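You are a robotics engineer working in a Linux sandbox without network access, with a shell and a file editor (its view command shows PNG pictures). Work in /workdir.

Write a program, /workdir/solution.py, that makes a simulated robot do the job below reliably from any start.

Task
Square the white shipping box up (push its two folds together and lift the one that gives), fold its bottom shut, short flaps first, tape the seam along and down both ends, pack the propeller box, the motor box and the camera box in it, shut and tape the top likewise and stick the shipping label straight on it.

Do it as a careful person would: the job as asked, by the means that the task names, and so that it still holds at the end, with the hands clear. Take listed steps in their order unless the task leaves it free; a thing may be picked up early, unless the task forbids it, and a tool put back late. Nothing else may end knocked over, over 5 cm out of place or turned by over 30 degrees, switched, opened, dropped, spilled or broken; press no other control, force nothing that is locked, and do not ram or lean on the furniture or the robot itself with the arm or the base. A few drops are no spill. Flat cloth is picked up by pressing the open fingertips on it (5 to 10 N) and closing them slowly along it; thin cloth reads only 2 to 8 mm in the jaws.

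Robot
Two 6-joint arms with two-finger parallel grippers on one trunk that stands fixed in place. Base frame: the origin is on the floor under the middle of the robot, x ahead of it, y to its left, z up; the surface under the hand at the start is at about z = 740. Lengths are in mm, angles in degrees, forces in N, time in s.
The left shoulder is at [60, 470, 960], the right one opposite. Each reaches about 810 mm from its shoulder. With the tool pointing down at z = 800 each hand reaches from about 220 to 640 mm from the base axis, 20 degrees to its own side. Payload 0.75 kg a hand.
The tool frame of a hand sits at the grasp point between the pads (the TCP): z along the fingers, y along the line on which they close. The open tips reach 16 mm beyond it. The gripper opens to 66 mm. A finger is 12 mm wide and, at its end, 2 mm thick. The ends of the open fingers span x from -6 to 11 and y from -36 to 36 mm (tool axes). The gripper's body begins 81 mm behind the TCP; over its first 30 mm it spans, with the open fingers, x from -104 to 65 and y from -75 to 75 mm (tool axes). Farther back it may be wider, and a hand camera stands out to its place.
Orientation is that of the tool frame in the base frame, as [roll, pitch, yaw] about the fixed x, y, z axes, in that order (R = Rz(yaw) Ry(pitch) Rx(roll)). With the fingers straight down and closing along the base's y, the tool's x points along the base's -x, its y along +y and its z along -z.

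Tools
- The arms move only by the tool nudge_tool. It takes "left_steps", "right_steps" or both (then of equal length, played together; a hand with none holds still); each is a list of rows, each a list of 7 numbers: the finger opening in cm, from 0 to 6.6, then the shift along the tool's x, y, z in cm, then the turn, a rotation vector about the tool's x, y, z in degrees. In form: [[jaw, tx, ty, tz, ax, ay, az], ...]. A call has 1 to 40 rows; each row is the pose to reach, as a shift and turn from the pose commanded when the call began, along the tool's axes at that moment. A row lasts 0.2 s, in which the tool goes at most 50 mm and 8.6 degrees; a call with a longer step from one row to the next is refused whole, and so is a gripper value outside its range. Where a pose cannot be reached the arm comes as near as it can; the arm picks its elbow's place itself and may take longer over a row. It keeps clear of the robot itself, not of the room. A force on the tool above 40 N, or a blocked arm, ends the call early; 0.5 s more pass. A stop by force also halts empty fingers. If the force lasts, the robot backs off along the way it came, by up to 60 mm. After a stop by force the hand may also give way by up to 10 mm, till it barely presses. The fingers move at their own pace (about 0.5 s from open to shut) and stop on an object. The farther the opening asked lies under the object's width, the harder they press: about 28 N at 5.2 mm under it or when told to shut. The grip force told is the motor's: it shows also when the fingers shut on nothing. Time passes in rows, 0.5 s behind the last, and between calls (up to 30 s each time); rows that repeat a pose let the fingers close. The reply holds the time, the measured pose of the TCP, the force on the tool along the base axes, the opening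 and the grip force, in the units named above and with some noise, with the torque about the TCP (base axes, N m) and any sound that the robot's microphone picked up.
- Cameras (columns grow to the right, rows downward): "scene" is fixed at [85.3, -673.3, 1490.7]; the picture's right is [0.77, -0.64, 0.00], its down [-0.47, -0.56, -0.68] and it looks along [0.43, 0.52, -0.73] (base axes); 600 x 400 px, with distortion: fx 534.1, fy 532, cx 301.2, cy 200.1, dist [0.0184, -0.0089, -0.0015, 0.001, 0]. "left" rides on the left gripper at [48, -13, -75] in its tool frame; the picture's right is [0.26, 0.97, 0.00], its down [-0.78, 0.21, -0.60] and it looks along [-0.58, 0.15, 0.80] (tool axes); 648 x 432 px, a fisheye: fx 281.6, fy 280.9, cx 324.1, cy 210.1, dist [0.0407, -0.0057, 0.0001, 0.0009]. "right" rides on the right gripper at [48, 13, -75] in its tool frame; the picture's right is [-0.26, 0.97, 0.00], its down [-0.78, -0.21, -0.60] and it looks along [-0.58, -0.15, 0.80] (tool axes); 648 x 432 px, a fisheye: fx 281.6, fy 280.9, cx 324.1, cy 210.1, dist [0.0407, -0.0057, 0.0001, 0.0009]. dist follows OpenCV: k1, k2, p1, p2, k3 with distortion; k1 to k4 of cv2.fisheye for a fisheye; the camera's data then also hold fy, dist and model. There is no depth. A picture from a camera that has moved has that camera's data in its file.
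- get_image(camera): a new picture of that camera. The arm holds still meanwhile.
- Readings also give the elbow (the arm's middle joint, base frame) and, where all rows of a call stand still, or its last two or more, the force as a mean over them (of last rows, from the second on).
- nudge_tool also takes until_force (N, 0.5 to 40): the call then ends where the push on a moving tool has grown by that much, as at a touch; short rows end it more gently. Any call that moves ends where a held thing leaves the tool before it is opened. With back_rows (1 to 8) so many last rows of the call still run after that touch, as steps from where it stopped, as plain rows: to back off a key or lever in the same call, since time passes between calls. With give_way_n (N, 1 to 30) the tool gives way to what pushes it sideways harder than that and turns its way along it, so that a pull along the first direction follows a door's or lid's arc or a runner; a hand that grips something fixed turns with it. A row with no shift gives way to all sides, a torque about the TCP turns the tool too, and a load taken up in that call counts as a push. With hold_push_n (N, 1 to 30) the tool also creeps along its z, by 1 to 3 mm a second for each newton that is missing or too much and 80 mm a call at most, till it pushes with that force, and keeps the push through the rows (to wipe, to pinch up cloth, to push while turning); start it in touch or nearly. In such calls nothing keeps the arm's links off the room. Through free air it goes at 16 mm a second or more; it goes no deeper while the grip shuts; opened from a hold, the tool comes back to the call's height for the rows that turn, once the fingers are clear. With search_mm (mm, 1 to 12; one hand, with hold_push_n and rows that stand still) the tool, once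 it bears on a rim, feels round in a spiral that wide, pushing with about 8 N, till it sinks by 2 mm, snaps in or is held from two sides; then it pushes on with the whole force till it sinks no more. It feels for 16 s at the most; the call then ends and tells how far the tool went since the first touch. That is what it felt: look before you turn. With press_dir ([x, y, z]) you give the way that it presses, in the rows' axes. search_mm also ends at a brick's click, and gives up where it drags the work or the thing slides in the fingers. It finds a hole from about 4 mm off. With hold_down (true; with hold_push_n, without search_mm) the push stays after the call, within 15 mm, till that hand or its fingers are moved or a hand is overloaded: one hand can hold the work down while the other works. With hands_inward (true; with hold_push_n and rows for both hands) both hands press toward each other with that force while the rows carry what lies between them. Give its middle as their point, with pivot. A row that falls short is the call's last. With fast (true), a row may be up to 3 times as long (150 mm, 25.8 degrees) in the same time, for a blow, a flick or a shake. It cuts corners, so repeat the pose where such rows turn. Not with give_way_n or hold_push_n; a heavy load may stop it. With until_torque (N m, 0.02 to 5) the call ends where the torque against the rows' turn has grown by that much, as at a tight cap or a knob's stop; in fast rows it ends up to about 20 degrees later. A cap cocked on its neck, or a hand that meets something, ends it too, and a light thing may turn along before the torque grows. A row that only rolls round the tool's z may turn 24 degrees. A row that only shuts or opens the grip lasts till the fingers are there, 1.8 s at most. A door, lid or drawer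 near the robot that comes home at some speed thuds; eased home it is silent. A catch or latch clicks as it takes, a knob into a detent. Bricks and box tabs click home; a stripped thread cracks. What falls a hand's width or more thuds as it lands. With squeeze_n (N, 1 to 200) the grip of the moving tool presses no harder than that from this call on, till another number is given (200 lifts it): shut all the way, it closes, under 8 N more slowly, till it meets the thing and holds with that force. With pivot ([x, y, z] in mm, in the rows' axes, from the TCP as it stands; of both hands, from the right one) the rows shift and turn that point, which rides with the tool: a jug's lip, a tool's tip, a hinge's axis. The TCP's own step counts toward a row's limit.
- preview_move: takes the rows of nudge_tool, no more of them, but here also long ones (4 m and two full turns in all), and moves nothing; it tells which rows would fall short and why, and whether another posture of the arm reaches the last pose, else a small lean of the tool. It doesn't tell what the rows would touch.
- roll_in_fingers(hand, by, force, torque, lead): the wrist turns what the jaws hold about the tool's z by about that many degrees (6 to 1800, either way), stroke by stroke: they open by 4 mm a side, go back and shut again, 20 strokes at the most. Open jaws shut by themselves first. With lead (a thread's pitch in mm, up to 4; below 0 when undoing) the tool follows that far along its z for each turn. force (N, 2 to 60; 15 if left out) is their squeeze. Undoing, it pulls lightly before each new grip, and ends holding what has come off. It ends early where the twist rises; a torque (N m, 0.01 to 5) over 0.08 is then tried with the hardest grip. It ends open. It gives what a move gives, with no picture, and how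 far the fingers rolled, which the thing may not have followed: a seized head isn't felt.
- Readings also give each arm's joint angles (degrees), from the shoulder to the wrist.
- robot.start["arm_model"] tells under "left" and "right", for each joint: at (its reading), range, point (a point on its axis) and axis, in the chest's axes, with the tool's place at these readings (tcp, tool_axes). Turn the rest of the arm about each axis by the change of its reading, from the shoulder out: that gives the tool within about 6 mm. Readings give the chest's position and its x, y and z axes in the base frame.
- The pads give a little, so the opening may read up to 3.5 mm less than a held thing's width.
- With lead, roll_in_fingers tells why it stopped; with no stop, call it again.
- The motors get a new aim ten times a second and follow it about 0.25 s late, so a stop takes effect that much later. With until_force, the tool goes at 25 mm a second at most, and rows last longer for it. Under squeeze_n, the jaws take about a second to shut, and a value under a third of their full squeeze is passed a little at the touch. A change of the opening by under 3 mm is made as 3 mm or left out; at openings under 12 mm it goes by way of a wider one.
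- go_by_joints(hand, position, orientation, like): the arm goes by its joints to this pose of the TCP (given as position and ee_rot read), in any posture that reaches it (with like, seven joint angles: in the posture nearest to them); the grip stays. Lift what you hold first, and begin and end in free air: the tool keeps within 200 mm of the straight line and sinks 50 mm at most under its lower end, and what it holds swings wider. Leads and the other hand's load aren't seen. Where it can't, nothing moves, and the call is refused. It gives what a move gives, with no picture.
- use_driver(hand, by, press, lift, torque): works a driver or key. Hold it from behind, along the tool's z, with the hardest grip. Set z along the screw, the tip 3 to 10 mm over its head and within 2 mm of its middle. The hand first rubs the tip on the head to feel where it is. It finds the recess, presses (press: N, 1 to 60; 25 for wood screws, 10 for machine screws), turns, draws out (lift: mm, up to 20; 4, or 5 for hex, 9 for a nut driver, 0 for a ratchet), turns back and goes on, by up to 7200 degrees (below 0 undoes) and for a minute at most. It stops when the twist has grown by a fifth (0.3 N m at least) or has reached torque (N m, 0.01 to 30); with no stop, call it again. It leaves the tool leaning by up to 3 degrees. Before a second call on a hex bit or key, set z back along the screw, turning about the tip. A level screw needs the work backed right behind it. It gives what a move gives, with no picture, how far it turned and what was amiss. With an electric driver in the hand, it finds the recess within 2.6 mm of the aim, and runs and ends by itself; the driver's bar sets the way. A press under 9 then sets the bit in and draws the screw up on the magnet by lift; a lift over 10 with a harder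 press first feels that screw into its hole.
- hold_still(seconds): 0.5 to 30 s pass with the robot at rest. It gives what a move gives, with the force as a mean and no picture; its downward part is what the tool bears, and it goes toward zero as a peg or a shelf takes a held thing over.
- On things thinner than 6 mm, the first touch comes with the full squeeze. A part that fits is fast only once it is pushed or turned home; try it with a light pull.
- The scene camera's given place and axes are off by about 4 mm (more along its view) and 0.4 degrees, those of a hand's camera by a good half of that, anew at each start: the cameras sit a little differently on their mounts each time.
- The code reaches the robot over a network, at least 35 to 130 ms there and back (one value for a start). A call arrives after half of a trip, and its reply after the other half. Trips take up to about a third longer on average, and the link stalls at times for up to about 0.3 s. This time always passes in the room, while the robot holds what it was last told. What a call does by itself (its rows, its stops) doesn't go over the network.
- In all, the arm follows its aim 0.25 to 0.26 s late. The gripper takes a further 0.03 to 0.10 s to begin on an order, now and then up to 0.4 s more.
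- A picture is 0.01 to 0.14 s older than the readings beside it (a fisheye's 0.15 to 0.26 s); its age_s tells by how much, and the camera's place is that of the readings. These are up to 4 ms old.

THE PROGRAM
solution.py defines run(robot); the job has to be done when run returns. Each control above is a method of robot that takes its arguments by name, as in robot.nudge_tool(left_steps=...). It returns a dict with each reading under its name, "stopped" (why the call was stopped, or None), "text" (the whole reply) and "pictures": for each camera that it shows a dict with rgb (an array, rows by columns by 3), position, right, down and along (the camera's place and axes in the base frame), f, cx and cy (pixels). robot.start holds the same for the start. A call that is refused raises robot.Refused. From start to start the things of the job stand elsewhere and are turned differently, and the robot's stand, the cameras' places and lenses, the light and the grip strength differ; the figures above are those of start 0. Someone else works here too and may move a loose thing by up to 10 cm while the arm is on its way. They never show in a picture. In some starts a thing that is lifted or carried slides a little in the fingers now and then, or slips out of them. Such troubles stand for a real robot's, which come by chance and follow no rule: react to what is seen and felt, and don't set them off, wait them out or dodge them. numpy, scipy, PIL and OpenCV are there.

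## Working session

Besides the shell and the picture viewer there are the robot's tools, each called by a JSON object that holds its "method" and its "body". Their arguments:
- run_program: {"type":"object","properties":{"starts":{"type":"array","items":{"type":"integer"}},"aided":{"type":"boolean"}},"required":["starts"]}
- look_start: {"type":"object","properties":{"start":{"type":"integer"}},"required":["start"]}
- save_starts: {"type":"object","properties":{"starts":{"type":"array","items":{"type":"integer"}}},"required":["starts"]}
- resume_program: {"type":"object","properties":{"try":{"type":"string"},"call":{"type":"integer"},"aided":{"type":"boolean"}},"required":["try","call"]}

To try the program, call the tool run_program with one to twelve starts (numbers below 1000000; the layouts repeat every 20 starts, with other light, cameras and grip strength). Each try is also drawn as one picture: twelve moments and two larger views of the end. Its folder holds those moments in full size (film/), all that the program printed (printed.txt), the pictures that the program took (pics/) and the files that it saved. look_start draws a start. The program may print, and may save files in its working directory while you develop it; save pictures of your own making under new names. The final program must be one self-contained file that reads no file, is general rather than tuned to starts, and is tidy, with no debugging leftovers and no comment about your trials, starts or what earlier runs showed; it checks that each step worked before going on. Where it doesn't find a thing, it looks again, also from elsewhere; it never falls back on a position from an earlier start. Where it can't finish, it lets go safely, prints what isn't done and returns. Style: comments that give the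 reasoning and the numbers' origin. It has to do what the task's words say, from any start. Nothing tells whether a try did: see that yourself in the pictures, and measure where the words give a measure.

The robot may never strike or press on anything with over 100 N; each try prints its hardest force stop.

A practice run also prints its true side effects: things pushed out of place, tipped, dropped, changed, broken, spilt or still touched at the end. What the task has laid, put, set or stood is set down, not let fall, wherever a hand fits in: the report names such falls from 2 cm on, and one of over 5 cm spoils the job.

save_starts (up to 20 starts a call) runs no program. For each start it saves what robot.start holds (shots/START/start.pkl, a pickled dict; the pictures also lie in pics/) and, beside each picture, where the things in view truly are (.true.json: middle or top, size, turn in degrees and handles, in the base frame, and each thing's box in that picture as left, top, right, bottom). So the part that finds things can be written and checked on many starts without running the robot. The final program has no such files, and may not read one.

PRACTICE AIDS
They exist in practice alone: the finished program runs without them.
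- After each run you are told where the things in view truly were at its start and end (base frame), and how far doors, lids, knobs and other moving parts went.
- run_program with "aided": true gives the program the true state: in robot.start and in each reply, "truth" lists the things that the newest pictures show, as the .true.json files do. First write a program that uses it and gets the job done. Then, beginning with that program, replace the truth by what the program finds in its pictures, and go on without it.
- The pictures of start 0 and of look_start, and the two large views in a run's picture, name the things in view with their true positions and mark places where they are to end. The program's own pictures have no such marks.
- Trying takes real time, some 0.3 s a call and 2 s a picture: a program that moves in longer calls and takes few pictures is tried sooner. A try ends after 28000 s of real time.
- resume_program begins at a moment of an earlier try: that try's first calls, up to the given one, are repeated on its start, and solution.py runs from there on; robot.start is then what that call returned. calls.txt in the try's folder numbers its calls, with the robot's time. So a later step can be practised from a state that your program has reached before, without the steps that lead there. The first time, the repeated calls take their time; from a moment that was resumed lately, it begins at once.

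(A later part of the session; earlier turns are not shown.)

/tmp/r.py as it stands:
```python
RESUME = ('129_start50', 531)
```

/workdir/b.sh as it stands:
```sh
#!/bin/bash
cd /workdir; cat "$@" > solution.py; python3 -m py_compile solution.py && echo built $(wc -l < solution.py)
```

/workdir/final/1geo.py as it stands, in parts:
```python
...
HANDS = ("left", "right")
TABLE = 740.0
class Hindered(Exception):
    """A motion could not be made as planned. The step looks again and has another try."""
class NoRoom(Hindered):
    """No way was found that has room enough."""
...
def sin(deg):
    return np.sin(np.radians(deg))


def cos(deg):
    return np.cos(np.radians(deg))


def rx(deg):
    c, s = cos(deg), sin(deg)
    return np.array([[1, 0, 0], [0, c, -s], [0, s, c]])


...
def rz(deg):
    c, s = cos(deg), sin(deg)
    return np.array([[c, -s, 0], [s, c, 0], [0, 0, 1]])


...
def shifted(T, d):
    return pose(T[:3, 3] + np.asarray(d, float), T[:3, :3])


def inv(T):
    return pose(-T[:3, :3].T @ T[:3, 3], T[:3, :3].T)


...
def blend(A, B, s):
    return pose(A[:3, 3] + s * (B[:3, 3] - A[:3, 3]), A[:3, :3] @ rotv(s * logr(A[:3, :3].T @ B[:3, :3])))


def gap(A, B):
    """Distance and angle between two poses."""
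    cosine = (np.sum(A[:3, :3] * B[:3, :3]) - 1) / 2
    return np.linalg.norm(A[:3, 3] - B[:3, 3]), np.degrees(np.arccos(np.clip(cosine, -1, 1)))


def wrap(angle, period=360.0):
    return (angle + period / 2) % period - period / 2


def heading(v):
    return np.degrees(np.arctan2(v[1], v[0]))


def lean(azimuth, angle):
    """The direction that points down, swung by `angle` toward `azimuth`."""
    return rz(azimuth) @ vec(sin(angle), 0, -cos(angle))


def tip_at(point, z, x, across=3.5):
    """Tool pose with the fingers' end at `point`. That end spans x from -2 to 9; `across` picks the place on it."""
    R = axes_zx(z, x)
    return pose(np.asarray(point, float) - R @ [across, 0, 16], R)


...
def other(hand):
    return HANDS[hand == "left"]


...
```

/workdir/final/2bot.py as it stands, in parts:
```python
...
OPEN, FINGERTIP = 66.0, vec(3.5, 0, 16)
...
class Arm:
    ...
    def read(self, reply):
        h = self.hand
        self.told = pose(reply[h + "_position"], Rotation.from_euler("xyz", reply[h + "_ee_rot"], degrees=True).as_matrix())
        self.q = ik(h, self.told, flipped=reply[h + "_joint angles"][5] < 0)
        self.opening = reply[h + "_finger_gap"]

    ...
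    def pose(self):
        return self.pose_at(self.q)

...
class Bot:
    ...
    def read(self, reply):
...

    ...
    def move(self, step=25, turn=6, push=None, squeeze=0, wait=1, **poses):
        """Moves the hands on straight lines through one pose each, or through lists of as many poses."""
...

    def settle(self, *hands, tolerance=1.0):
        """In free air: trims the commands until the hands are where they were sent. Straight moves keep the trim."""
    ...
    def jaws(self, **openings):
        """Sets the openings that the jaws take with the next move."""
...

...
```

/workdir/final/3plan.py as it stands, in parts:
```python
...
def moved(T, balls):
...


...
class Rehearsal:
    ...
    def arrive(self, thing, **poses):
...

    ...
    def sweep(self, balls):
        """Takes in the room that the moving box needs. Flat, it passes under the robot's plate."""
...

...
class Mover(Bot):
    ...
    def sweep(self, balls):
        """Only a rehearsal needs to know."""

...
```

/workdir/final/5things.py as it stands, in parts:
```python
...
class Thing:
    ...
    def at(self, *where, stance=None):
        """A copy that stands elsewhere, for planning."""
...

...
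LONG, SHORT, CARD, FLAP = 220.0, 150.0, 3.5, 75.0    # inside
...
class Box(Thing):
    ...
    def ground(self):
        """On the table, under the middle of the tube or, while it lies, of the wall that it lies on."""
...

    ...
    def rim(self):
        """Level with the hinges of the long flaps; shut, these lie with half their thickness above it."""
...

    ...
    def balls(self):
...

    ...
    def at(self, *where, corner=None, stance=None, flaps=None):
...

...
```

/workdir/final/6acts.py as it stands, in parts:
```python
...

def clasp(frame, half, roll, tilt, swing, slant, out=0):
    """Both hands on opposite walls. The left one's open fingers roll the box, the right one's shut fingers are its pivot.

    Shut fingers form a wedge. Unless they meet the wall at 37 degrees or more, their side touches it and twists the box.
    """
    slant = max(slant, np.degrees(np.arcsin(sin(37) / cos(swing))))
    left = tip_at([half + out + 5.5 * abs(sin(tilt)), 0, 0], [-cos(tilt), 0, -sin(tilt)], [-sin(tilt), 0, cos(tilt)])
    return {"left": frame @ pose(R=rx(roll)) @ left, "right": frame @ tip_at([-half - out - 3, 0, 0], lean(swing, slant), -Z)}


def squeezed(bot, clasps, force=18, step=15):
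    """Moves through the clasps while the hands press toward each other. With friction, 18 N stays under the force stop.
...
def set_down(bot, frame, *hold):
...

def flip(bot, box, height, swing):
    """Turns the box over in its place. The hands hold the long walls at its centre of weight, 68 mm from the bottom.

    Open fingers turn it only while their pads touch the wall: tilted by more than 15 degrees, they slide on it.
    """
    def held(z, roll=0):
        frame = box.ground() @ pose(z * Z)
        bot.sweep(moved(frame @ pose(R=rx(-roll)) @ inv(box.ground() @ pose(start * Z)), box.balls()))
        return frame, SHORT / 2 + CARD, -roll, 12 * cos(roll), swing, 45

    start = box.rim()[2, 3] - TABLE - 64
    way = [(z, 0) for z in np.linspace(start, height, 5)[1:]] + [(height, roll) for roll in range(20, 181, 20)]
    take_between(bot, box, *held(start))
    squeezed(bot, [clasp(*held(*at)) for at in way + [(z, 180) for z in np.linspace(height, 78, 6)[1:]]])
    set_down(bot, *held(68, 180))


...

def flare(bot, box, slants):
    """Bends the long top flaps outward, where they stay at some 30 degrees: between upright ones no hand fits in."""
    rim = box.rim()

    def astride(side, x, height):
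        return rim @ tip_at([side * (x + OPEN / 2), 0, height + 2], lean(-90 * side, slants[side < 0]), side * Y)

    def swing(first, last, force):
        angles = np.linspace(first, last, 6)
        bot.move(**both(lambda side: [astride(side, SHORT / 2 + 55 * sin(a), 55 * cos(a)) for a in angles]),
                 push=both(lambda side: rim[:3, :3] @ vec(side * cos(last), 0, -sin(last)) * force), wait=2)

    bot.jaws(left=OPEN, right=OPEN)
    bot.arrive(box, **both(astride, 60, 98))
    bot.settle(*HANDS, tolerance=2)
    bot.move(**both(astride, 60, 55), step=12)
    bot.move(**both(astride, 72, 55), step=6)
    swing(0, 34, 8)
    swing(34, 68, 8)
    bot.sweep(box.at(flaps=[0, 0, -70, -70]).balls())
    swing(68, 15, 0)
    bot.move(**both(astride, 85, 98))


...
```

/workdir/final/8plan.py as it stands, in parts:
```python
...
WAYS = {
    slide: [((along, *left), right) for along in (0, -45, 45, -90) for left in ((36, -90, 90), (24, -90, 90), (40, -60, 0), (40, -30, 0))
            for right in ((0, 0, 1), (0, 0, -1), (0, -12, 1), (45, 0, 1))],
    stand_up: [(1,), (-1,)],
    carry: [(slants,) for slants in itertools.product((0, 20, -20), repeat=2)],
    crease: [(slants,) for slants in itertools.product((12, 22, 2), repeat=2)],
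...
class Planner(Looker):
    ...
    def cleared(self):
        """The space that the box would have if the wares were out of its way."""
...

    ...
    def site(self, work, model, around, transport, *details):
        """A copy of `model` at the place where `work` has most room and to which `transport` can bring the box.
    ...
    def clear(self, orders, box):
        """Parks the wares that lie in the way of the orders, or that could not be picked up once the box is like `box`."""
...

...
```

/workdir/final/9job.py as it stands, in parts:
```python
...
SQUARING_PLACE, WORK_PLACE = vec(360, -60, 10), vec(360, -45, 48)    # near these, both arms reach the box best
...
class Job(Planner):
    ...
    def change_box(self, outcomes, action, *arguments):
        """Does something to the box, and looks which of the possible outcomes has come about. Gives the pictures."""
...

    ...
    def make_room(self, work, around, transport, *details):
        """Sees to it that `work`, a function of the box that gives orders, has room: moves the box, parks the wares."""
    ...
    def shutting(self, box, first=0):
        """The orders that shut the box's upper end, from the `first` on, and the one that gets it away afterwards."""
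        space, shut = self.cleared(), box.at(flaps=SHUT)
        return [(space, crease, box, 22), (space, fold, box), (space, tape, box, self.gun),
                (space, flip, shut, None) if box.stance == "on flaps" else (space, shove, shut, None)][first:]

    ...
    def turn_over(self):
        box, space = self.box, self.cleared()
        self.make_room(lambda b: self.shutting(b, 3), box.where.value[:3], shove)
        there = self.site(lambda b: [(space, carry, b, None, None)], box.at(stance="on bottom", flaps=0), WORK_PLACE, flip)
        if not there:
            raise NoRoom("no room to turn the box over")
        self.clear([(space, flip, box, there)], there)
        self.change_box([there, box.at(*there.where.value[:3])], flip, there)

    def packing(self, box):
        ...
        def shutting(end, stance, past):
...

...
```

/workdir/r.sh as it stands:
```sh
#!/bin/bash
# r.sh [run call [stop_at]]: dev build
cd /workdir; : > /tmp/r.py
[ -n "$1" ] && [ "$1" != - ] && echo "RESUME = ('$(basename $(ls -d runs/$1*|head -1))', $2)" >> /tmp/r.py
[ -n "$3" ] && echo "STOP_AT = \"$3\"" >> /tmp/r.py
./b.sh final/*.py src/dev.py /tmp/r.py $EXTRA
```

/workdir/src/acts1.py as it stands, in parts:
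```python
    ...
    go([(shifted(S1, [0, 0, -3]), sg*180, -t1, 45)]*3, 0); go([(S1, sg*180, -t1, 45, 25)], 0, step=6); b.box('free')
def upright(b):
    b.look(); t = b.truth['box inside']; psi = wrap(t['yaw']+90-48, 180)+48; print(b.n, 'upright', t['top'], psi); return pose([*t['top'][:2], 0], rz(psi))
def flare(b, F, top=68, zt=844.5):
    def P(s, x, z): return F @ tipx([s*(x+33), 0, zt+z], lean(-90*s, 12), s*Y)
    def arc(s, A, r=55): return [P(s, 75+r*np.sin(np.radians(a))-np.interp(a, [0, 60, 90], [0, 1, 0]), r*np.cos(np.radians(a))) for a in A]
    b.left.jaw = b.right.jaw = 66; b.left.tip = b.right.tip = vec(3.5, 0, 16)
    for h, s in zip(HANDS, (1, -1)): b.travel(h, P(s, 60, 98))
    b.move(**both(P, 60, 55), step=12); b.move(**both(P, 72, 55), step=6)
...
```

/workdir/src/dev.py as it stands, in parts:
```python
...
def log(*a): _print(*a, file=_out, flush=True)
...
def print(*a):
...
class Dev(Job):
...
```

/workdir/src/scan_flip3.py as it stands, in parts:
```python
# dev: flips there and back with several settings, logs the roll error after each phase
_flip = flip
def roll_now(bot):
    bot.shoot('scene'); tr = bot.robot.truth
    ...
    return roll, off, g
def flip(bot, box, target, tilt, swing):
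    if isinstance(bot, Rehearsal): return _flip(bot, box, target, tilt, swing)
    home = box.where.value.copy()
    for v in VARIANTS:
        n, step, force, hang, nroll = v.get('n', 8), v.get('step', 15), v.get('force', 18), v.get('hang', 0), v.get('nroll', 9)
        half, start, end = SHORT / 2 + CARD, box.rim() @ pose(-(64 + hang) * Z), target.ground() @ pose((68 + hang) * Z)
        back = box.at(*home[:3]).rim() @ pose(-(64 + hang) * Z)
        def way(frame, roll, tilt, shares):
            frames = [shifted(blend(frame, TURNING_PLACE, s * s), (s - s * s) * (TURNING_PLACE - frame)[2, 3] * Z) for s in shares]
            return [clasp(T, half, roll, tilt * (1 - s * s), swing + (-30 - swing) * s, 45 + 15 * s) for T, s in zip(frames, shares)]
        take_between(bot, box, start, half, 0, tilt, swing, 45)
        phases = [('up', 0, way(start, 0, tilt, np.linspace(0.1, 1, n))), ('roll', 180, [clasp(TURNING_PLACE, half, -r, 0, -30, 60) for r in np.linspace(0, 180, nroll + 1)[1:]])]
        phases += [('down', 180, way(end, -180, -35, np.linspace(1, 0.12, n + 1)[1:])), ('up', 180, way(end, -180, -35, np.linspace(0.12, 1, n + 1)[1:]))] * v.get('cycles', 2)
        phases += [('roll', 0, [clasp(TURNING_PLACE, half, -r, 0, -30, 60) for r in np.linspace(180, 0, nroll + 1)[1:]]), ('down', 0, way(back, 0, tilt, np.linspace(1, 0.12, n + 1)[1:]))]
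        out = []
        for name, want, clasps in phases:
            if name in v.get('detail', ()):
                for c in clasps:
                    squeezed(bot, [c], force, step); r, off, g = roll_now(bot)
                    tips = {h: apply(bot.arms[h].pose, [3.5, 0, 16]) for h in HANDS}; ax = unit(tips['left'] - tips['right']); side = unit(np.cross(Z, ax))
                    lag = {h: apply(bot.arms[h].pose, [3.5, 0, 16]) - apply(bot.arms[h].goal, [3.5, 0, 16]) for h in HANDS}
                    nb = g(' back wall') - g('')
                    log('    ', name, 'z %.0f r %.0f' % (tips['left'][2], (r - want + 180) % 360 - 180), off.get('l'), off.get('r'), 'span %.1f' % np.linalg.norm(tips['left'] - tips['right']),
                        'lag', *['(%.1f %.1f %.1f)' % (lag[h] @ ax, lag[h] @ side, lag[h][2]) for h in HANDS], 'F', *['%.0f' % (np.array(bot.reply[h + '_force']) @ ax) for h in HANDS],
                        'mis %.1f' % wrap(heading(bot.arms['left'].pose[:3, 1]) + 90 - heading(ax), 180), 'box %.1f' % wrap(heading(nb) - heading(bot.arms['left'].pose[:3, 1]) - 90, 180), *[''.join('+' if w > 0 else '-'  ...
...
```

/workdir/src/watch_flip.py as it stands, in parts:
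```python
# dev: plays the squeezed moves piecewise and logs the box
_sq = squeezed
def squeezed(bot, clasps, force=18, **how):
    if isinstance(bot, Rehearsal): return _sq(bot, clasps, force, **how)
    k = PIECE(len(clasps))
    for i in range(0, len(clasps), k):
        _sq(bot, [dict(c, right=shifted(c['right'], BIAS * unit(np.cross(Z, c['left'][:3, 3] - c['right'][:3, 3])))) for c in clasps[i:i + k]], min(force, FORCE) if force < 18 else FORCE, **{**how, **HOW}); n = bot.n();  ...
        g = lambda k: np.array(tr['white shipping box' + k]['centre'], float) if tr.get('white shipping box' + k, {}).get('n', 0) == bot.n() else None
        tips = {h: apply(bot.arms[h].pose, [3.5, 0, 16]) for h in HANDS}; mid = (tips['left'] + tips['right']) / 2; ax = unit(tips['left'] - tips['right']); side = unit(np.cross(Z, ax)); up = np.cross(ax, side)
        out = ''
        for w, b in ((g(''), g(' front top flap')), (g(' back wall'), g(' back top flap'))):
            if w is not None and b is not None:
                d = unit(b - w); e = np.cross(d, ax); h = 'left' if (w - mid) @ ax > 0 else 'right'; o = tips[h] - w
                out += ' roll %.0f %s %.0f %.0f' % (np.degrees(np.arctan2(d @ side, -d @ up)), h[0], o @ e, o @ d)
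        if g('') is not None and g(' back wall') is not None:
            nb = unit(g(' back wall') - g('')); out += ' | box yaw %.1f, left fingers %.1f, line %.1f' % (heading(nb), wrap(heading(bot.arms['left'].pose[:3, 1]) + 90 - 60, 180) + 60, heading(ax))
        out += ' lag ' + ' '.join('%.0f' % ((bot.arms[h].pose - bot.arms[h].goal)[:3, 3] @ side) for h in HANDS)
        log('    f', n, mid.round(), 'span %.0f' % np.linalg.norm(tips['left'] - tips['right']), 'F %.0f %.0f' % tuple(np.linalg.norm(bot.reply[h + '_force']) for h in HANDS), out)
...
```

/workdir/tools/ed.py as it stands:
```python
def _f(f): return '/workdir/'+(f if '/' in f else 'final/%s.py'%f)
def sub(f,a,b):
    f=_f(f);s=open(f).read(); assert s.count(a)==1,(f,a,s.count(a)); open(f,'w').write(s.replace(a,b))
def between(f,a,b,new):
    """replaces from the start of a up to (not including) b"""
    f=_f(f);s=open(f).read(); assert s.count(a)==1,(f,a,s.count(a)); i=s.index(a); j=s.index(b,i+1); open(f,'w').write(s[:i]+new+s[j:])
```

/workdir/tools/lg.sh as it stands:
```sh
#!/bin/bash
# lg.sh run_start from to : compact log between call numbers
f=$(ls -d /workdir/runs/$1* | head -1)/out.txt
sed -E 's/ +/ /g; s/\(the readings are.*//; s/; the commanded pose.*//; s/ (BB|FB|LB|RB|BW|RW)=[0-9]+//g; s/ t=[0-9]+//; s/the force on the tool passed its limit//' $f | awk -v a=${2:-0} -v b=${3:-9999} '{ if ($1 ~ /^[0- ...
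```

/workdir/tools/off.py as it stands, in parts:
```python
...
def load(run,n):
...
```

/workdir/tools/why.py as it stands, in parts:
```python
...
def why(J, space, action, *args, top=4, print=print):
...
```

```bash
cd /workdir && cat > /tmp/a.py <<'E'
exec(open('/workdir/tools/off.py').read())
job = load('129_start50', 531)
sp = job.cleared()
for p in ((360,-100,66),(340,-70,72),(350,-100,80),(340,-40,66)):
  b = job.box.at(*p)
  for way in ((190,-45),(250,-45)):
    print(p, way); why(job, sp, flip, b, *way, top=3)
import pickle
L = pickle.load(open('/workdir/v/layouts.pkl','rb'))
print(type(L), list(L)[:3] if isinstance(L, dict) else L[0])
E
python3 /tmp/a.py 2>&1 | cut -c1-200; cat tools/fa.sh; sed -n 1,60p tools/feas.py
```

```text
(360, -100, 66) (190, -45)
flip room -31
   -31 left things [409.  11. 852.] 20 [484. 125. 782.]
   6 right q6 [ 306. -202.  819.] [  68.   22.  146. -126.   50.  166.]
   10 right body read [ 306. -202.  819.] 17 [ 208. -224.  814.]
(360, -100, 66) (250, -45)
flip room -31
   -31 left things [409.  11. 852.] 20 [484. 125. 782.]
   6 right q6 [ 306. -202.  819.] [  68.   22.  146. -126.   50.  166.]
   10 right body read [ 306. -202.  819.] 17 [ 208. -224.  814.]
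(340, -70, 72) (190, -45)
flip room -5
   -5 left things [369.  20. 812.] 15 [449.  85. 830.]
   4 right body read [ 297. -177.  819.] 17 [ 202. -209.  814.]
   5 right body [ 297. -177.  819.] 17 [ 203. -210.  816.]
(340, -70, 72) (250, -45)
flip room -5
   -5 left things [369.  20. 812.] 15 [449.  85. 830.]
   4 right body read [ 297. -177.  819.] 17 [ 202. -209.  814.]
   5 right body [ 297. -177.  819.] 17 [ 203. -210.  816.]
(350, -100, 80) (190, -45)
flip room -17
   -17 right q6 [ 322. -212.  819.] [  53.   20.  151. -159.   50.  174.]
   2 left things [371.  18. 815.] 15 [441.  94. 833.]
   27 left table [367.  -5. 852.]
(350, -100, 80) (250, -45)
flip room -17
   -17 right q6 [ 322. -212.  819.] [  53.   20.  151. -159.   50.  174.]
   2 left things [371.  18. 815.] 15 [441.  94. 833.]
   27 left table [367.  -5. 852.]
(340, -40, 66) (190, -45)
flip room -11
   -11 left things [389.  69. 815.] 27 [450.  93. 825.]
   -11 right body read [ 286. -142.  819.] 17 [ 187. -163.  814.]
   -9 right body [ 286. -142.  819.] 17 [ 189. -165.  816.]
(340, -40, 66) (250, -45)
flip room -11
   -11 left things [389.  69. 815.] 27 [450.  93. 825.]
   -11 right body read [ 286. -142.  819.] 17 [ 187. -163.  814.]
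   -9 right body [ 286. -142.  819.] 17 [ 189. -165.  816.]
<class 'dict'> [20, 21, 22]
#!/bin/bash
# fa.sh layouts... : offline planning on two CPUs; details in v/f_N.txt
cd /workdir; export OMP_NUM_THREADS=1 OPENBLAS_NUM_THREADS=1
printf '%s\n' "$@" | xargs -P2 -I{} sh -c 'V=1 timeout ${T:-400} python3 tools/feas.py {} > v/f_{}.txt 2>&1'
for k in "$@"; do grep -h "^[0-9]* [0-9]*s \|While\|Error" v/f_$k.txt | sed -E 's/ \.//g' | cut -c1-220; done
import sys,pickle,time,glob,os
for f in sorted(glob.glob('/workdir/final/[1-9]*.py')): exec(compile(open(f).read(),f,'exec'))
np.set_printoptions(suppress=True,linewidth=200,precision=0)
L=pickle.load(open('/workdir/v/layouts.pkl','rb'))
class R0: start=pickle.load(open('/workdir/shots/10/start.pkl','rb'))
exec(open('/workdir/tools/why.py').read())
VERB=os.environ.get('V')
share=lambda shots,points,colour,outward=None: 0 if outward is None else 1
class Sim(Job):
    """ideal robot, no vision"""
    def __init__(p,k):
        super().__init__(R0);p.k=k;l=L[k];p.log=[]
        p.things=p.wares+[p.box,p.gun,p.label,p.feeder,p.leaflet]
        for t in p.things: t.where.expect(l['label' if t is p.feeder else t.name])
        for h in HANDS: p.arms[h].errors.expect(l['err'][h]);p.arms[h].goal=p.arms[h].pose
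        p.mat=l['mat'];p.fixed=[block([500, y, TABLE], [1000, 1000, 80]) for y in (p.mat[:, 0, 1].min() - 570, p.mat[:, 0, 1].max() + 570)]
    def take_over(p,*h): pass
    def survey(p): p.travel(**REST)
    def follow(p,rows,push=None,squeeze=0,wait=1):
        for h,R in rows.items(): a=p.arms[h];a.q=R[-1];a.goal=a.pose;a.opening=max(a.jaw,a.held.width if a.held else 0)
    def settle(p,*a,**k): pass
    def grip(p,**o):
        p.jaws(**o)
        for h in o: p.arms[h].opening=p.arms[h].jaw_sent=o[h]
    def shoot(p,c): pass
    def heard(p,s): return True
    def look(p,thing,*g):
        if g: thing.become(g[0])
        p.views([thing.frame()[:3,3]]*2)
    def check(p,*a): pass
    def hold(p,hand,thing,grasp):
        if not thing.holder: thing.taken_by(p.arms[hand],inv(grasp));p.arms[hand].opening=thing.width
        return inv(thing.in_hand)
    def park(p,ware,swept,box):
        a=ware.where.value.copy();t=time.time();r=super().park(ware,swept,box)
        if r or time.time()-t>0.3:
            p.log.append(('park:' if r else 'NOPARK:')+ware.name[0])
            if VERB: print('   park',ware.name,r,a,ware.where.value,'%.0fs'%(time.time()-t))
        return r
    def do(p,action,thing,*args,touching=()):
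        b=p.best(-200,p.space([thing,*touching]),action,thing,*args)
        p.log.append('%s:%.0f'%(action.__name__[:5],min(b.room,99)) if b.room<FAIR or action in (slide,shove,carry) else '.')
        if action is pick and thing in p.wares: p.log[-1]+='[%s%.0f%s]'%(args[0][0],np.degrees(np.arccos(-args[1][2,2]))*np.sign(1),'/%d'%args[2] if args[2] else '') if args[0]=='right' or args[2] or -args[1][2,2]<0.9 else ''
        if VERB and (b.room<AMPLE or VERB=='2'): print('  ',b.way,thing.where.value,*[a.where.value for a in args if isinstance(a,Box)],end=' ');why(p,p.space([thing,*touching]),action,thing,*args,*b.way,top=2)
        super().do(action,thing,*args,touching=touching)
    def note_if_packed(p,ware,shots): ware.packed=True;p.things.remove(ware);return True
    def note_if_taped(p): p.taped.add(p.box.stance)
    def attempt(p,name,act):
        if name==os.environ.get('STOP'): raise GiveUp('')
        super().attempt(name,act)
    def recover(p):
        if p.scant<-10: raise GiveUp('hindered')
if __name__=='__main__':
    for k in [int(a) for a in sys.argv[1:]] or L:
        p=Sim(k);t=time.time()
        try: p.survey();p.gun_home=p.gun.at();p.work()
        except GiveUp: pass
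        print(k,'%.0fs'%(time.time()-t),' '.join(p.log),flush=True)
```

```bash
cd /workdir && cp final_bak16/6acts.py final_bak16/8plan.py final/ && python3 - <<'E'
s=open('src/scan_flip3.py').read()
s=s[:s.index("def flip(bot")]+'''def flip(bot, box, target, tilt, swing):
    if isinstance(bot, Rehearsal): return _flip(bot, box, target, tilt, swing)
    half = SHORT / 2 + CARD
    def at(z, y=0): return box.ground() @ pose([0, LAT + y, z])
    z0 = box.rim()[2, 3] - TABLE - 64 - HANG
    bot.jaws(left=JAW, right=0)
    hold = half, 0, tilt, swing, 45
    bot.arrive(box, **clasp(at(z0), *hold, 25)); bot.settle(*HANDS); bot.move(**clasp(at(z0), *hold), step=5)
    for force in (6, 12, 18): squeezed(bot, [clasp(at(z0), *hold)], force)
    for z, y in PATH(z0):
        squeezed(bot, [clasp(at(z, y), *hold)], step=8)
        a, off, g = roll_now(bot); log('  z %.0f y %.0f roll %.0f' % (z, y, a), off, bot.robot.heard); bot.robot.heard = []
    set_down(bot, at(68 + HANG), *hold)
    a, off, g = roll_now(bot); log('  end roll %.0f' % a, (g('') + g(' back wall')) / 2, heading(g(' back wall') - g('')), box.where.value)
    raise SystemExit
WAYS[flip] = WAYS[_flip]
'''
open('src/scan_flip5.py','w').write(s)
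E
cat > /tmp/y.py <<'E'
LAT, HANG, JAW = 7, 25, 30
PATH = lambda z0: [(z, 0) for z in (z0 + 15, z0 + 30, z0 + 45, 142, 150, 158, 165, 165, 165, 140, 120, 105, 98)]
E
EXTRA="src/scan_flip5.py /tmp/y.py" ./r.sh 129_start50 531
```

```text
built 2593
```

{"method": "resume_program", "body": {"try": "129_start50", "call": 531, "aided": true}}

```text
start 50: the program ran to its end; ended at 1022 s after 45 calls; force stops 0; side effects: none; picture: runs/136_start50/film.png
truly, at the start (base frame, mm): white shipping box middle [383.0, -180.0, 742.0], turned -90.0 degrees; propeller box middle [393.0, 55.0, 755.0], turned -88.0 degrees; white shipping box inside top [338.0, -180.0, 818.0], turned -90.0 degrees; motor box middle [300.0, 5.0, 760.0], turned -86.0 degrees; camera box middle [284.0, 125.0, 757.0], turned -41.0 degrees; shipping label middle [515.0, 85.0, 815.0], turned -90.0 degrees; white shipping box back top flap middle [472.0, -330.0, 751.0], turned to 0.0 degrees (shut 90.0, open 0.0); white shipping box back wall middle [383.0, -330.0, 751.0], turned to 178.0 degrees (shut 90.0, open 0.0); white shipping box front top flap middle [472.0, -180.0, 742.0], turned to 0.0 degrees (shut 90.0, open 0.0); white shipping box left top flap middle [468.0, -145.0, 748.0], turned to 0.0 degrees (shut 90.0, open 0.0); white shipping box left wall middle [383.0, -145.0, 748.0], turned to 2.0 degrees (shut 90.0, open 0.0); white shipping box back bottom flap middle [294.0, -330.0, 751.0], turned to 0.0 degrees (shut 90.0, open 0.0); label feeder middle [541.0, 85.0, 777.0], turned -90.0 degrees; white shipping box front bottom flap middle [294.0, -180.0, 742.0], turned to 0.0 degrees (shut 90.0, open 0.0); white shipping box left bottom flap middle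 [298.0, -145.0, 748.0], turned to 0.0 degrees (shut 90.0, open 0.0); blue tape gun middle [419.0, -566.0, 769.0], turned 10.0 degrees
truly, at the end (base frame, mm): white shipping box middle [303.0, -98.0, 792.0], turned 145.0 degrees; propeller box middle [310.0, 283.0, 755.0], turned 0.0 degrees; motor box middle [432.0, 282.0, 760.0], turned 1.0 degrees; camera box middle [509.0, 242.0, 757.0], turned 45.0 degrees; shipping label middle [515.0, 85.0, 815.0], turned -90.0 degrees; white shipping box front top flap middle [303.0, -97.0, 881.0], turned to 1.0 degrees (shut 90.0, open 0.0); white shipping box back top flap middle [385.0, 31.0, 881.0], turned to 1.5 degrees (shut 90.0, open 0.0); white shipping box back wall middle [385.0, 32.0, 792.0], turned to 92.6 degrees (shut 90.0, open 0.0); white shipping box back bottom flap middle [364.0, 1.0, 742.0], turned to 90.2 degrees (shut 90.0, open 0.0); white shipping box front bottom flap middle [325.0, -67.0, 742.0], turned to 90.2 degrees (shut 90.0, open 0.0); label feeder middle [541.0, 85.0, 777.0], turned -90.0 degrees; white shipping box left top flap middle [436.0, -97.0, 877.0], turned to 0.0 degrees (shut 90.0, open 0.0); white shipping box right top flap middle [252.0, 31.0, 877.0], turned to 0.0 degrees (shut 90.0, open 0.0); white shipping box left wall middle [436.0, -97.0, 792.0], turned to 87.4 degrees (shut 90.0, open 0.0); white shipping box left bottom flap middle [404.0, -76.0, 746.0], turned to 89.9 degrees (shut 90.0, open 0.0); white shipping box right wall middle [252.0, 31.0, 792.0], turned to 87.4 degrees (shut 90.0, open 0.0)
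truly, parts that move: white shipping box back top flap turns from 90 (shut) to 0 (open) degrees: 0 at the start, 0 to 2 on the way, 1.5 at the end; white shipping box back wall turns from 90 (shut) to 0 (open) degrees: 178 at the start, 92.6 to 178 on the way, 92.6 at the end; white shipping box front top flap turns from 90 (shut) to 0 (open) degrees: 0 at the start, 0 to 1 on the way, 1 at the end; white shipping box left top flap turns from 90 (shut) to 0 (open) degrees: 0 at the start, 0 to 0 on the way, 0 at the end; white shipping box left wall turns from 90 (shut) to 0 (open) degrees: 2 at the start, 2 to 87.4 on the way, 87.4 at the end; white shipping box back bottom flap turns from 90 (shut) to 0 (open) degrees: 0 at the start, 0 to 90.3 on the way, 90.2 at the end; white shipping box front bottom flap turns from 90 (shut) to 0 (open) degrees: 0 at the start, 0 to 90.3 on the way, 90.2 at the end; white shipping box left bottom flap turns from 90 (shut) to 0 (open) degrees: 0 at the start, 0 to 91.6 on the way, 89.9 at the end
```

```bash
cd /workdir && W=290 tools/lg.sh 136_start50 | head -26
```

```text
STEP 531 turn the box over cpu=0
 531 flip shippi room 15 (50, -30) [333. -45. 75. 87.3]
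 z 102 y 0 roll 4 {'r': '-4,41', 'l': '-8,35'} []
 z 117 y 0 roll 13 {'r': '-2,41', 'l': '-8,36'} []
 z 132 y 0 roll 24 {'r': '-1,41', 'l': '-10,37'} []
 z 142 y 0 roll 34 {'r': '-1,40', 'l': '-9,36'} []
 z 150 y 0 roll 169 {'r': '2,32', 'l': '-4,43'} []
 z 158 y 0 roll 179 {'r': '2,34', 'l': '-5,46'} []
 z 165 y 0 roll 179 {'r': '1,34', 'l': '-5,45'} []
 z 165 y 0 roll 179 {'r': '2,33', 'l': '-6,46'} []
 z 165 y 0 roll 179 {'r': '1,34', 'l': '-6,46'} []
 z 140 y 0 roll 179 {'r': '2,33', 'l': '-7,47'} []
 z 120 y 0 roll 179 {'r': '2,34', 'l': '-3,47'} []
 z 105 y 0 roll 180 {'r': '2,34', 'l': '-4,46'} []
 z 98 y 0 roll 179 {'r': '2,34', 'l': '-7,46'} []
 end roll -180 [344. -33. 792.] 57.757532160876686 [351. -44.1 55.3 87.3]
END 576 cpu=25
```

```bash
cd /workdir && python3 - <<'E'
s=open('src/scan_flip3.py').read()
s=s[:s.index("def flip(bot")]+'''def flip(bot, box, target, tilt, swing):
    if isinstance(bot, Rehearsal): return _flip(bot, box, target, tilt, swing)
    half = SHORT / 2 + CARD; home = box.ground(); g0 = home; up = False; shear = None
    for v in VARIANTS:
      for again in range(6):
        if up: v_ = dict(lat=7, hang=15)
        else: v_ = v
        lat, hang, hold = v_['lat'], v_['hang'], (half, 0, v_.get('tilt', 50), v_.get('swing', -30), 45)
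        z0, z1 = (68 - hang, 112 + hang) if up else (112 - hang, 68 + hang)
        bot.jaws(left=v_.get('jaw', 24), right=0)
        at = lambda g, z, y=0: g @ pose([0, lat + y, z])
        bot.move(**clasp(at(g0, z0), *hold, 25)); bot.settle(*HANDS); bot.move(**clasp(at(g0, z0), *hold), step=5)
        for force in (6, 12, 18): squeezed(bot, [clasp(at(g0, z0), *hold)], force)
        out = []
        top = 185 if up else 165
        for g, z in ((g0, 130), (g0, top), (home, top), (home, z1 + 35), (home, z1 + 8)):
            squeezed(bot, [clasp(at(g, z, -v_.get('diag', 0) * (z - z1) / 35 * (g is home and z < top)), *hold)], step=8)
            a, off, g = roll_now(bot); out.append('%.0f' % a)
        set_down(bot, at(home, z1), *hold)
        a, off, g = roll_now(bot); mid = (g('') + g(' back wall')) / 2
        ends = [g(' left wall'), g(' right wall')]
        was = up; up = abs(a) > 90
        yaw = wrap(heading(g(' back wall') - g('')) + (-2.6 if up else 2.0) - 55, 180) + 55
        g0 = pose([*mid[:2], TABLE], rz(yaw))
        log('  ', 'back' if was else v, *out, 'end %.0f' % a, off, (mid - home[:3, 3]).round(), 'yaw %.1f' % (yaw - heading(home[:, 0])), bot.robot.heard); bot.robot.heard = []
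        if abs(wrap(a, 180)) > 10: raise SystemExit
        if not up: break
    raise SystemExit
WAYS[flip] = WAYS[_flip]
'''
open('src/scan_flip5.py','w').write(s)
E
cat > /tmp/y.py <<'E'
VARIANTS = [dict(lat=l, hang=25) for l in (7, 3, 0, -3, 10)] + [dict(lat=7, hang=25, swing=-45), dict(lat=7, hang=25, swing=-15, tilt=40), dict(lat=7, hang=19), dict(lat=14, hang=25, diag=25), dict(lat=14, hang=25)]
E
EXTRA="src/scan_flip5.py /tmp/y.py" ./r.sh 129_start50 531; sed -i 's/        bot.move(\*\*clasp(at(g0, z0), \*hold, 25)); bot.settle/        (bot.move if v is not VARIANTS[0] or up else bot.travel)(**clasp(at(g0, z0), *hold, 25)); bot.settle/' src/scan_flip5.py;  EXTRA="src/scan_flip5.py /tmp/y.py" ./r.sh 129_start50 531
```

```text
built 2605
built 2605
```

{"method": "resume_program", "body": {"try": "129_start50", "call": 531, "aided": true}}

```text
start 50: the program ran to its end; ended at 1931 s after 633 calls; force stops 1, the hardest at 40 N; side effects: none; picture: runs/137_start50/film.png
truly, at the start (base frame, mm): white shipping box middle [383.0, -180.0, 742.0], turned -90.0 degrees; propeller box middle [393.0, 55.0, 755.0], turned -88.0 degrees; white shipping box inside top [338.0, -180.0, 818.0], turned -90.0 degrees; motor box middle [300.0, 5.0, 760.0], turned -86.0 degrees; camera box middle [284.0, 125.0, 757.0], turned -41.0 degrees; shipping label middle [515.0, 85.0, 815.0], turned -90.0 degrees; white shipping box back top flap middle [472.0, -330.0, 751.0], turned to 0.0 degrees (shut 90.0, open 0.0); white shipping box back wall middle [383.0, -330.0, 751.0], turned to 178.0 degrees (shut 90.0, open 0.0); white shipping box front top flap middle [472.0, -180.0, 742.0], turned to 0.0 degrees (shut 90.0, open 0.0); white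 shipping box left top flap middle [468.0, -145.0, 748.0], turned to 0.0 degrees (shut 90.0, open 0.0); white shipping box left wall middle [383.0, -145.0, 748.0], turned to 2.0 degrees (shut 90.0, open 0.0); white shipping box back bottom flap middle [294.0, -330.0, 751.0], turned to 0.0 degrees (shut 90.0, open 0.0); label feeder middle [541.0, 85.0, 777.0], turned -90.0 degrees; white shipping box front bottom flap middle [294.0, -180.0, 742.0], turned to 0.0 degrees (shut 90.0, open 0.0); white shipping box left bottom flap middle [298.0, -145.0, 748.0], turned to 0.0 degrees (shut 90.0, open 0.0); blue tape gun middle [419.0, -566.0, 769.0], turned 10.0 degrees
truly, at the end (base frame, mm): white shipping box middle [328.0, -111.0, 793.0], turned 144.0 degrees; shipping label middle [395.0, -19.0, 845.0], turned -122.0 degrees; nose camera middle [282.0, 480.0, 750.0], turned -90.0 degrees; green clip-in battery middle [380.0, 447.0, 754.0], turned -90.0 degrees; blue tape gun middle [411.0, -558.0, 769.0], turned 3.0 degrees; purple flight controller middle [280.0, 550.0, 745.0], turned -90.0 degrees; top plate middle [383.0, 540.0, 747.0], turned -90.0 degrees; speed controller deck middle [325.0, 660.0, 752.0], turned -90.0 degrees; red trainer propeller middle [531.0, 500.0, 750.0], turned 0.0 degrees
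truly, parts that move: white shipping box back top flap turns from 90 (shut) to 0 (open) degrees: 0 at the start, -62.3 to 90.4 on the way, 90.3 at the end; white shipping box back wall turns from 90 (shut) to 0 (open) degrees: 178 at the start, 92.5 to 178 on the way, 92.5 at the end; white shipping box front top flap turns from 90 (shut) to 0 (open) degrees: 0 at the start, -60.3 to 90.4 on the way, 90.2 at the end; white shipping box left top flap turns from 90 (shut) to 0 (open) degrees: 0 at the start, -0.9 to 152.8 on the way, 90 at the end; white shipping box left wall turns from 90 (shut) to 0 (open) degrees: 2 at the start, 2 to 87.5 on the way, 87.5 at the end; white shipping box back bottom flap turns from 90 (shut) to 0 (open) degrees: 0 at the start, 0 to 90.3 on the way, 89.6 at the end; white shipping box front bottom flap turns from 90 (shut) to 0 (open) degrees: 0 at the start, 0 to 90.3 on the way, 89.7 at the end; white shipping box left bottom flap turns from 90 (shut) to 0 (open) degrees: 0 at the start, 0 to 91.6 on the way, 89.7 at the end
While trying to turn the box over: the box is not between the hands.
While trying to pack the motor box: the motor box has been moved.
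The box is packed, taped and labelled.
```

```bash
cd /workdir && W=290 tools/lg.sh 137_start50 | head -36
```

```text
STEP 531 turn the box over cpu=0
 531 flip shippi room 15 (50, -30) [333. -45. 75. 87.3]
 {'lat': 7, 'hang': 25} 24 -160 180 179 179 end 180 {'r': '0,40', 'l': '-7,42'} [-3. 11. 52.] yaw -0.5 []
 call 555 STOP ["right hand out of reach, approached as far as the arm can: row 2 (row 2: the arm would meet the robot's body; short by 1"]
 call 556 STOP ["right hand out of reach, approached as far as the arm can: row 1 (row 1: the arm would meet the robot's body; short by 9"]
 back -179 -179 -178 -178 -178 end 180 {'r': '4,98', 'l': '-1,66'} [ 0. 11. 52.] yaw 0.6 []
 back -179 -179 -178 -179 -180 end 180 {'r': '7,99', 'l': '-1,55'} [-3. 7. 52.] yaw 3.0 []
 back -164 -165 -165 -164 -163 end 180 {'r': '-1,100', 'l': '-7,72'} [-3. 13. 52.] yaw 0.6 []
 back 179 -171 -171 -170 -170 end 180 {'r': '8,100', 'l': '3,70'} [ 5. 8. 52.] yaw 0.1 []
 back 179 -179 180 -177 -177 end 180 {'r': '4,100', 'l': '2,51'} [ 1. 10. 52.] yaw 0.8 []
 back 179 179 -160 -168 -179 end -180 {'r': '6,99', 'l': '4,56'} [ 8. 8. 53.] yaw -1.5 []
 call 699 STOP stopped in row 4 (left hand):  at 40 N 
 call 706 STOP ["right hand out of reach, approached as far as the arm can: row 1 (row 1: the arm would meet the robot's body; short by 9"]
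 back 180 -178 -179 -179 -179 end 180 {'r': '3,82', 'l': '-2,48'} [-0. 11. 53.] yaw 1.2 []
 call 727 STOP ["right hand out of reach, approached as far as the arm can: row 1 (row 1: the arm would meet the robot's body; short by 5"]
 call 728 STOP ["right hand out of reach, approached as far as the arm can: row 1 (row 1: the arm would meet the robot's body; short by 6"]
 call 729 STOP ["right hand out of reach, approached as far as the arm can: row 1 (row 1: the arm would meet the robot's body; short by 5"]
 call 730 STOP ["right hand out of reach, approached as far as the arm can: row 1 (row 1: the arm would meet the robot's body; short by 4"]
PRINT While trying to turn the box over: the box is not between the hands.
 share (5, 2, 8) 54 0.00
 share (5, 2, 8) 54 0.00
 751 look on bottom [315. -50.3 52.8 92.1] fl [-1. 0. 2. 1.] met 0.67 | off [-4.1 -2.1 0.2] yaw 143.0 tilt 89 LW=87
STEP 751 bend the long top flaps out cpu=26
 751 carry shippi room 20 ((0, 0),) [360. -18. 48. 92.1]
 775 look on bottom [360. -19.3 48.1 92.2] fl [-2. -0. 3. 1.] met 0.69 | off [-4.1 -2.2 0.2] yaw 138.0 tilt 89 LW=87
 775 flare shippi room 31 ((12, 12),)
 796 look on bottom [360.8 -20.5 47.6 92.3] fl [ 0. -0. -29. -29.] met 0.71 | off [-3.7 -3.2 0.2] yaw 138.0 tilt 89 BT=-30 FT=-29 LW=87
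STEP 796 pack the propeller box cpu=28
 796 pick propel room 28 ()
 815 stow shippi room 20 ()
 share 2 651 0.18
 836 look on bottom [360.8 -20.6 47.7 92.3] fl [ 1. -0. -29. -29.] met 0.68 | off [-3.6 -3.3 0.2] yaw 138.0 tilt 89 BT=-30 FT=-29 LW=87
STEP 836 pack the motor box cpu=29
 836 pick motor room 39 ()
PRINT While trying to pack the motor box: the motor box has been moved.
 847 look on bottom [360.8 -20.9 47.7 92.4] fl [ 1. -0. -29. -29.] met 0.66 | off [-3.6 -3.7 0.2] yaw 138.0 tilt 89 BT=-30 FT=-29 LW=87
```

```bash
cd /workdir && grep -n "def at" -A14 final/4see.py final/5things.py | head -50; cat > /tmp/e.py <<'E'
exec(open('/workdir/tools/ed.py').read())
s = open('/workdir/final/6acts.py').read()
a, b = s.index("def clasp("), s.index("def flare(")
s = s[:a] + '''def clasp(frame, half, tilt, swing, out=0):
    """Both hands on opposite walls. The right one's shut fingers bear the box; the left one's slide on it and only back it.

    Shut fingers form a wedge. Unless they meet the wall at 37 degrees or more, their side touches it and twists the box.
    """
    slant = max(45, np.degrees(np.arcsin(sin(37) / cos(swing))))
    return {"left": frame @ tip_at([half + out + 5.5 * sin(tilt), 0, 0], lean(180, 90 - tilt), Z),
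            "right": frame @ tip_at([-half - out - 3, 0, 0], lean(swing, slant), -Z)}


def squeezed(bot, frames, *hold, force=18, step=8):
    """Moves through the clasps while the hands press toward each other. With friction, 18 N stays under the force stop."""
    for poses in (clasp(frame, *hold) for frame in frames):
        bot.move(**poses, squeeze=force, step=step, turn=5)
        wanted, found = (gap(at["left"], at["right"])[0] for at in (poses, {h: bot.pose(h) for h in HANDS}))
        if found < wanted - 14:
            raise Hindered("the box is not between the hands")


def take_between(bot, box, opening, frame, *hold):
    bot.jaws(left=opening, right=0)
    bot.arrive(box, **clasp(frame, *hold, 25))
    bot.settle(*HANDS)
    bot.move(**clasp(frame, *hold), step=5)
    for force in (6, 12, 18):
        squeezed(bot, [frame], *hold, force=force)


def set_down(bot, frame, *hold):
    frames = [shifted(frame, -3 * Z)]
    squeezed(bot, frames, *hold, step=4)
    # Shut fingers can cling to the wall and draw the box after them.
    bot.jaws(right=12)
    bot.move(**{h: [T] * 4 for h, T in clasp(*frames, *hold).items()})
    bot.move(**clasp(frame, *hold, 25), step=6)


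def flip(bot, box, tilt, swing):
    """Turns the box over in its place. Lifted below its centre of weight, it rolls over its flaps and comes to hang upright.

    The fingertips take it 25 mm below that centre and 7 mm beside it; up to 4 mm, their friction would keep it from tipping.
    """
    def at(height, y=7):
        return box.ground() @ pose([0, y, height])

    hold = SHORT / 2 + CARD, tilt, swing
    take_between(bot, box, 24, at(87), *hold)
    for roll in range(20, 270, 30):
        bot.sweep(moved(at(min(87 + 2 * roll, 150)) @ pose(R=rx(roll)) @ inv(at(87)), box.balls()))
    # If it hangs askew, its low edge lands first. It is then laid down about that edge.
    squeezed(bot, [at(height) for height in (105, 120, 135, 150, 165)] + [at(130, -25), at(112, -12), at(101, -5)], *hold)
    set_down(bot, at(93, 0), *hold)


def shove(bot, box, target, turn, tilt, swing):
    """Carries the box between the hands, by its long walls or (turn 90) by its ends, once its flaps give no hold."""
    # Flared flaps would be in the way of hands at the long walls.
    turn = 90 if box.flaps.value.min() < -10 else turn
    start, end = (b.rim() @ pose(-28 * Z, rz(turn)) for b in (box, target or box))
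    hold = (LONG / 2 if turn else SHORT / 2) + CARD, tilt, swing
    take_between(bot, box, OPEN, start, *hold)
    way = [shifted(blend(start, end, s), 9 * Z) for s in np.linspace(0, 1, 7)]
    squeezed(bot, way, *hold)
    for T in way[2::2]:
        bot.sweep(moved(T @ inv(start), box.balls()))
    set_down(bot, end, *hold)


''' + s[b:]
open('/workdir/final/6acts.py', 'w').write(s)
sub('9job', "(space, flip, shut, None) if", "(space, flip, shut) if")
sub('9job', '''        self.make_room(lambda b: self.shutting(b, 3), box.where.value[:3], shove)
        there = self.site(lambda b: [(space, carry, b, None, None)], box.at(stance="on bottom", flaps=0), WORK_PLACE, flip)
        if not there:
            raise NoRoom("no room to turn the box over")
        self.clear([(space, flip, box, there)], there)
        self.change_box([there, box.at(*there.where.value[:3])], flip, there)
''', '''
        def upright(b):
            return b.at(corner=180 - b.corner, stance="on bottom", flaps=0)

        self.make_room(lambda b: [(space, flip, b), (space, carry, upright(b), None, None)], box.where.value[:3], shove)
        self.change_box([upright(box)], flip)
''')
E
python3 /tmp/e.py; grep -n "def tip_at" -A8 final/1geo.py;  grep -n "def lean" -A5 final/1geo.py; grep -n "def axes_zx" -A7 final/1geo.py
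```

```text
final/5things.py:56:    def at(self, *where, stance=None):
final/5things.py-57-        """A copy that stands elsewhere, for planning."""
final/5things.py-58-        twin = copy.copy(self)
final/5things.py-59-        twin.holder, twin.where = None, Unknown(self.where.spread, [*where, *self.where.value[len(where):]])
final/5things.py-60-        if stance:
final/5things.py-61-            twin.rest(stance)
final/5things.py-62-        return twin
final/5things.py-63-
final/5things.py-64-    def guesses(self):
final/5things.py-65-        return [self.at()] + [self.at(stance=stance) for stance in self.stances if stance != self.stance]
final/5things.py-66-
final/5things.py-67-    def become(self, twin):
final/5things.py-68-        self.where.expect(twin.where.value)
final/5things.py-69-        self.rest(twin.stance)
final/5things.py-70-        self.met = twin.met
--
final/5things.py:264:    def at(self, *where, corner=None, stance=None, flaps=None):
final/5things.py-265-        twin = super().at(*where, stance=stance)
final/5things.py-266-        twin.where.expect([*twin.where.value[:3], twin.corner if corner is None else corner])
final/5things.py-267-        twin.flaps = Unknown(self.flaps.spread, self.flaps.value if flaps is None else flaps)
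final/5things.py-268-        return twin
final/5things.py-269-
final/5things.py-270-    def become(self, twin):
final/5things.py-271-        super().become(twin)
final/5things.py-272-        self.flaps.expect(twin.flaps.value)
final/5things.py-273-
final/5things.py-274-
final/5things.py-275-PANEL_BALLS = [fill([block(corners.mean(axis=0), np.ptp(corners, axis=0))]) for corners, _ in Box.shapes]
144:def tip_at(point, z, x, across=3.5):
145-    """Tool pose with the fingers' end at `point`. That end spans x from -2 to 9; `across` picks the place on it."""
146-    R = axes_zx(z, x)
147-    return pose(np.asarray(point, float) - R @ [across, 0, 16], R)
148-
149-
150-# ---------------------------------------------------------------------------------------------------------------
151-# The arms
152-
139:def lean(azimuth, angle):
140-    """The direction that points down, swung by `angle` toward `azimuth`."""
141-    return rz(azimuth) @ vec(sin(angle), 0, -cos(angle))
142-
143-
144-def tip_at(point, z, x, across=3.5):
114:def axes_zx(z, x):
115-    """Axes with that z and with x as near to `x` as can be."""
116-    z = unit(z)
117-    x = unit(np.asarray(x, float) - z * np.dot(x, z))
118-    return np.array([x, [z[1] * x[2] - z[2] * x[1], z[2] * x[0] - z[0] * x[2], z[0] * x[1] - z[1] * x[0]], z]).T
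119-
120-
121-def blend(A, B, s):
```

```bash
cd /workdir && time tools/fa.sh 20 21 22 23 24 25 26 27 28 29 30 31 2>&1
```

```text
20 67s park:p pick:6[l55/-14] park:c slide:20 carry:28 carry:29 carry:17 carry:34 tape:7
21 75s park:p park:m pick:8[l40/-14] park:c slide:24 carry:28 carry:29 carry:17 carry:16 shove:8
22 154s park:p slide:3 open_:3 park:m stand:-3 carry:46 carry:17 carry:16 tape:1
23 101s park:p park:c slide:25 park:m carry:24 carry:15 carry:20 carry:19
24 53s pick:-0 park:p park:m slide:21 carry:28 carry:22 park:c carry:23 carry:31 shove:2
25 70s park:c slide:13 carry:28 carry:29 pick:2 carry:18 tape:4
26 59s park:p[r40] park:m slide:18 park:c carry:20 carry:20 carry:18 pick:7 carry:29
27 54s[r55] park:c park:c slide:19 park:m carry:28 carry:29 carry:23 pick:3 carry:30 shove:13
28 36s park:p park:m slide:14 carry:28 carry:29 carry:35 carry:26 shove:18
29 54s park:p[r40] park:m slide:33 carry:28 carry:29 carry:23 pick:2 carry:35 shove:10
30 59s park:p park:m slide:16 carry:28 park:c carry:29 carry:20 carry:35
31 46s park:p slide:34 carry:28 carry:29 carry:60 pick:3 carry:22 shove:16
real	7m10.422s
user	13m49.481s
sys	0m0.539s
```

```bash
cd /workdir && (tools/fa.sh 32 33 34 35 36 37 38 39 > /tmp/fa2.txt 2>&1 &) ; python3 - <<'E'
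s=open('src/scan_flip3.py').read()
s=s[:s.index("def flip(bot")].replace("_flip = flip\n","")+'''_sq = squeezed
def squeezed(bot, frames, *hold, **how):
    if isinstance(bot, Rehearsal): return _sq(bot, frames, *hold, **how)
    out = []
    for f in frames:
        _sq(bot, [f], *hold, **how); a, off, g = roll_now(bot); out.append('%.0f' % a)
    log('    roll', *out, off, bot.robot.heard)
_cb = Dev.change_box
def _once(s, outcomes, action, *a):
    if action is flip: s.box.where.value[:2] += s.box.ground()[:2, 1] * ERR
    r = _cb(s, outcomes, action, *a)
    if action is flip and ONCE: raise SystemExit
    return r
Dev.change_box = _once
ERR, ONCE = 0, True
'''
open('src/scan_flip6.py','w').write(s)
E
echo "ERR = 7" > /tmp/y.py; EXTRA="src/scan_flip6.py /tmp/y.py" ./r.sh 129_start50 531
```

```text
built 2580
```

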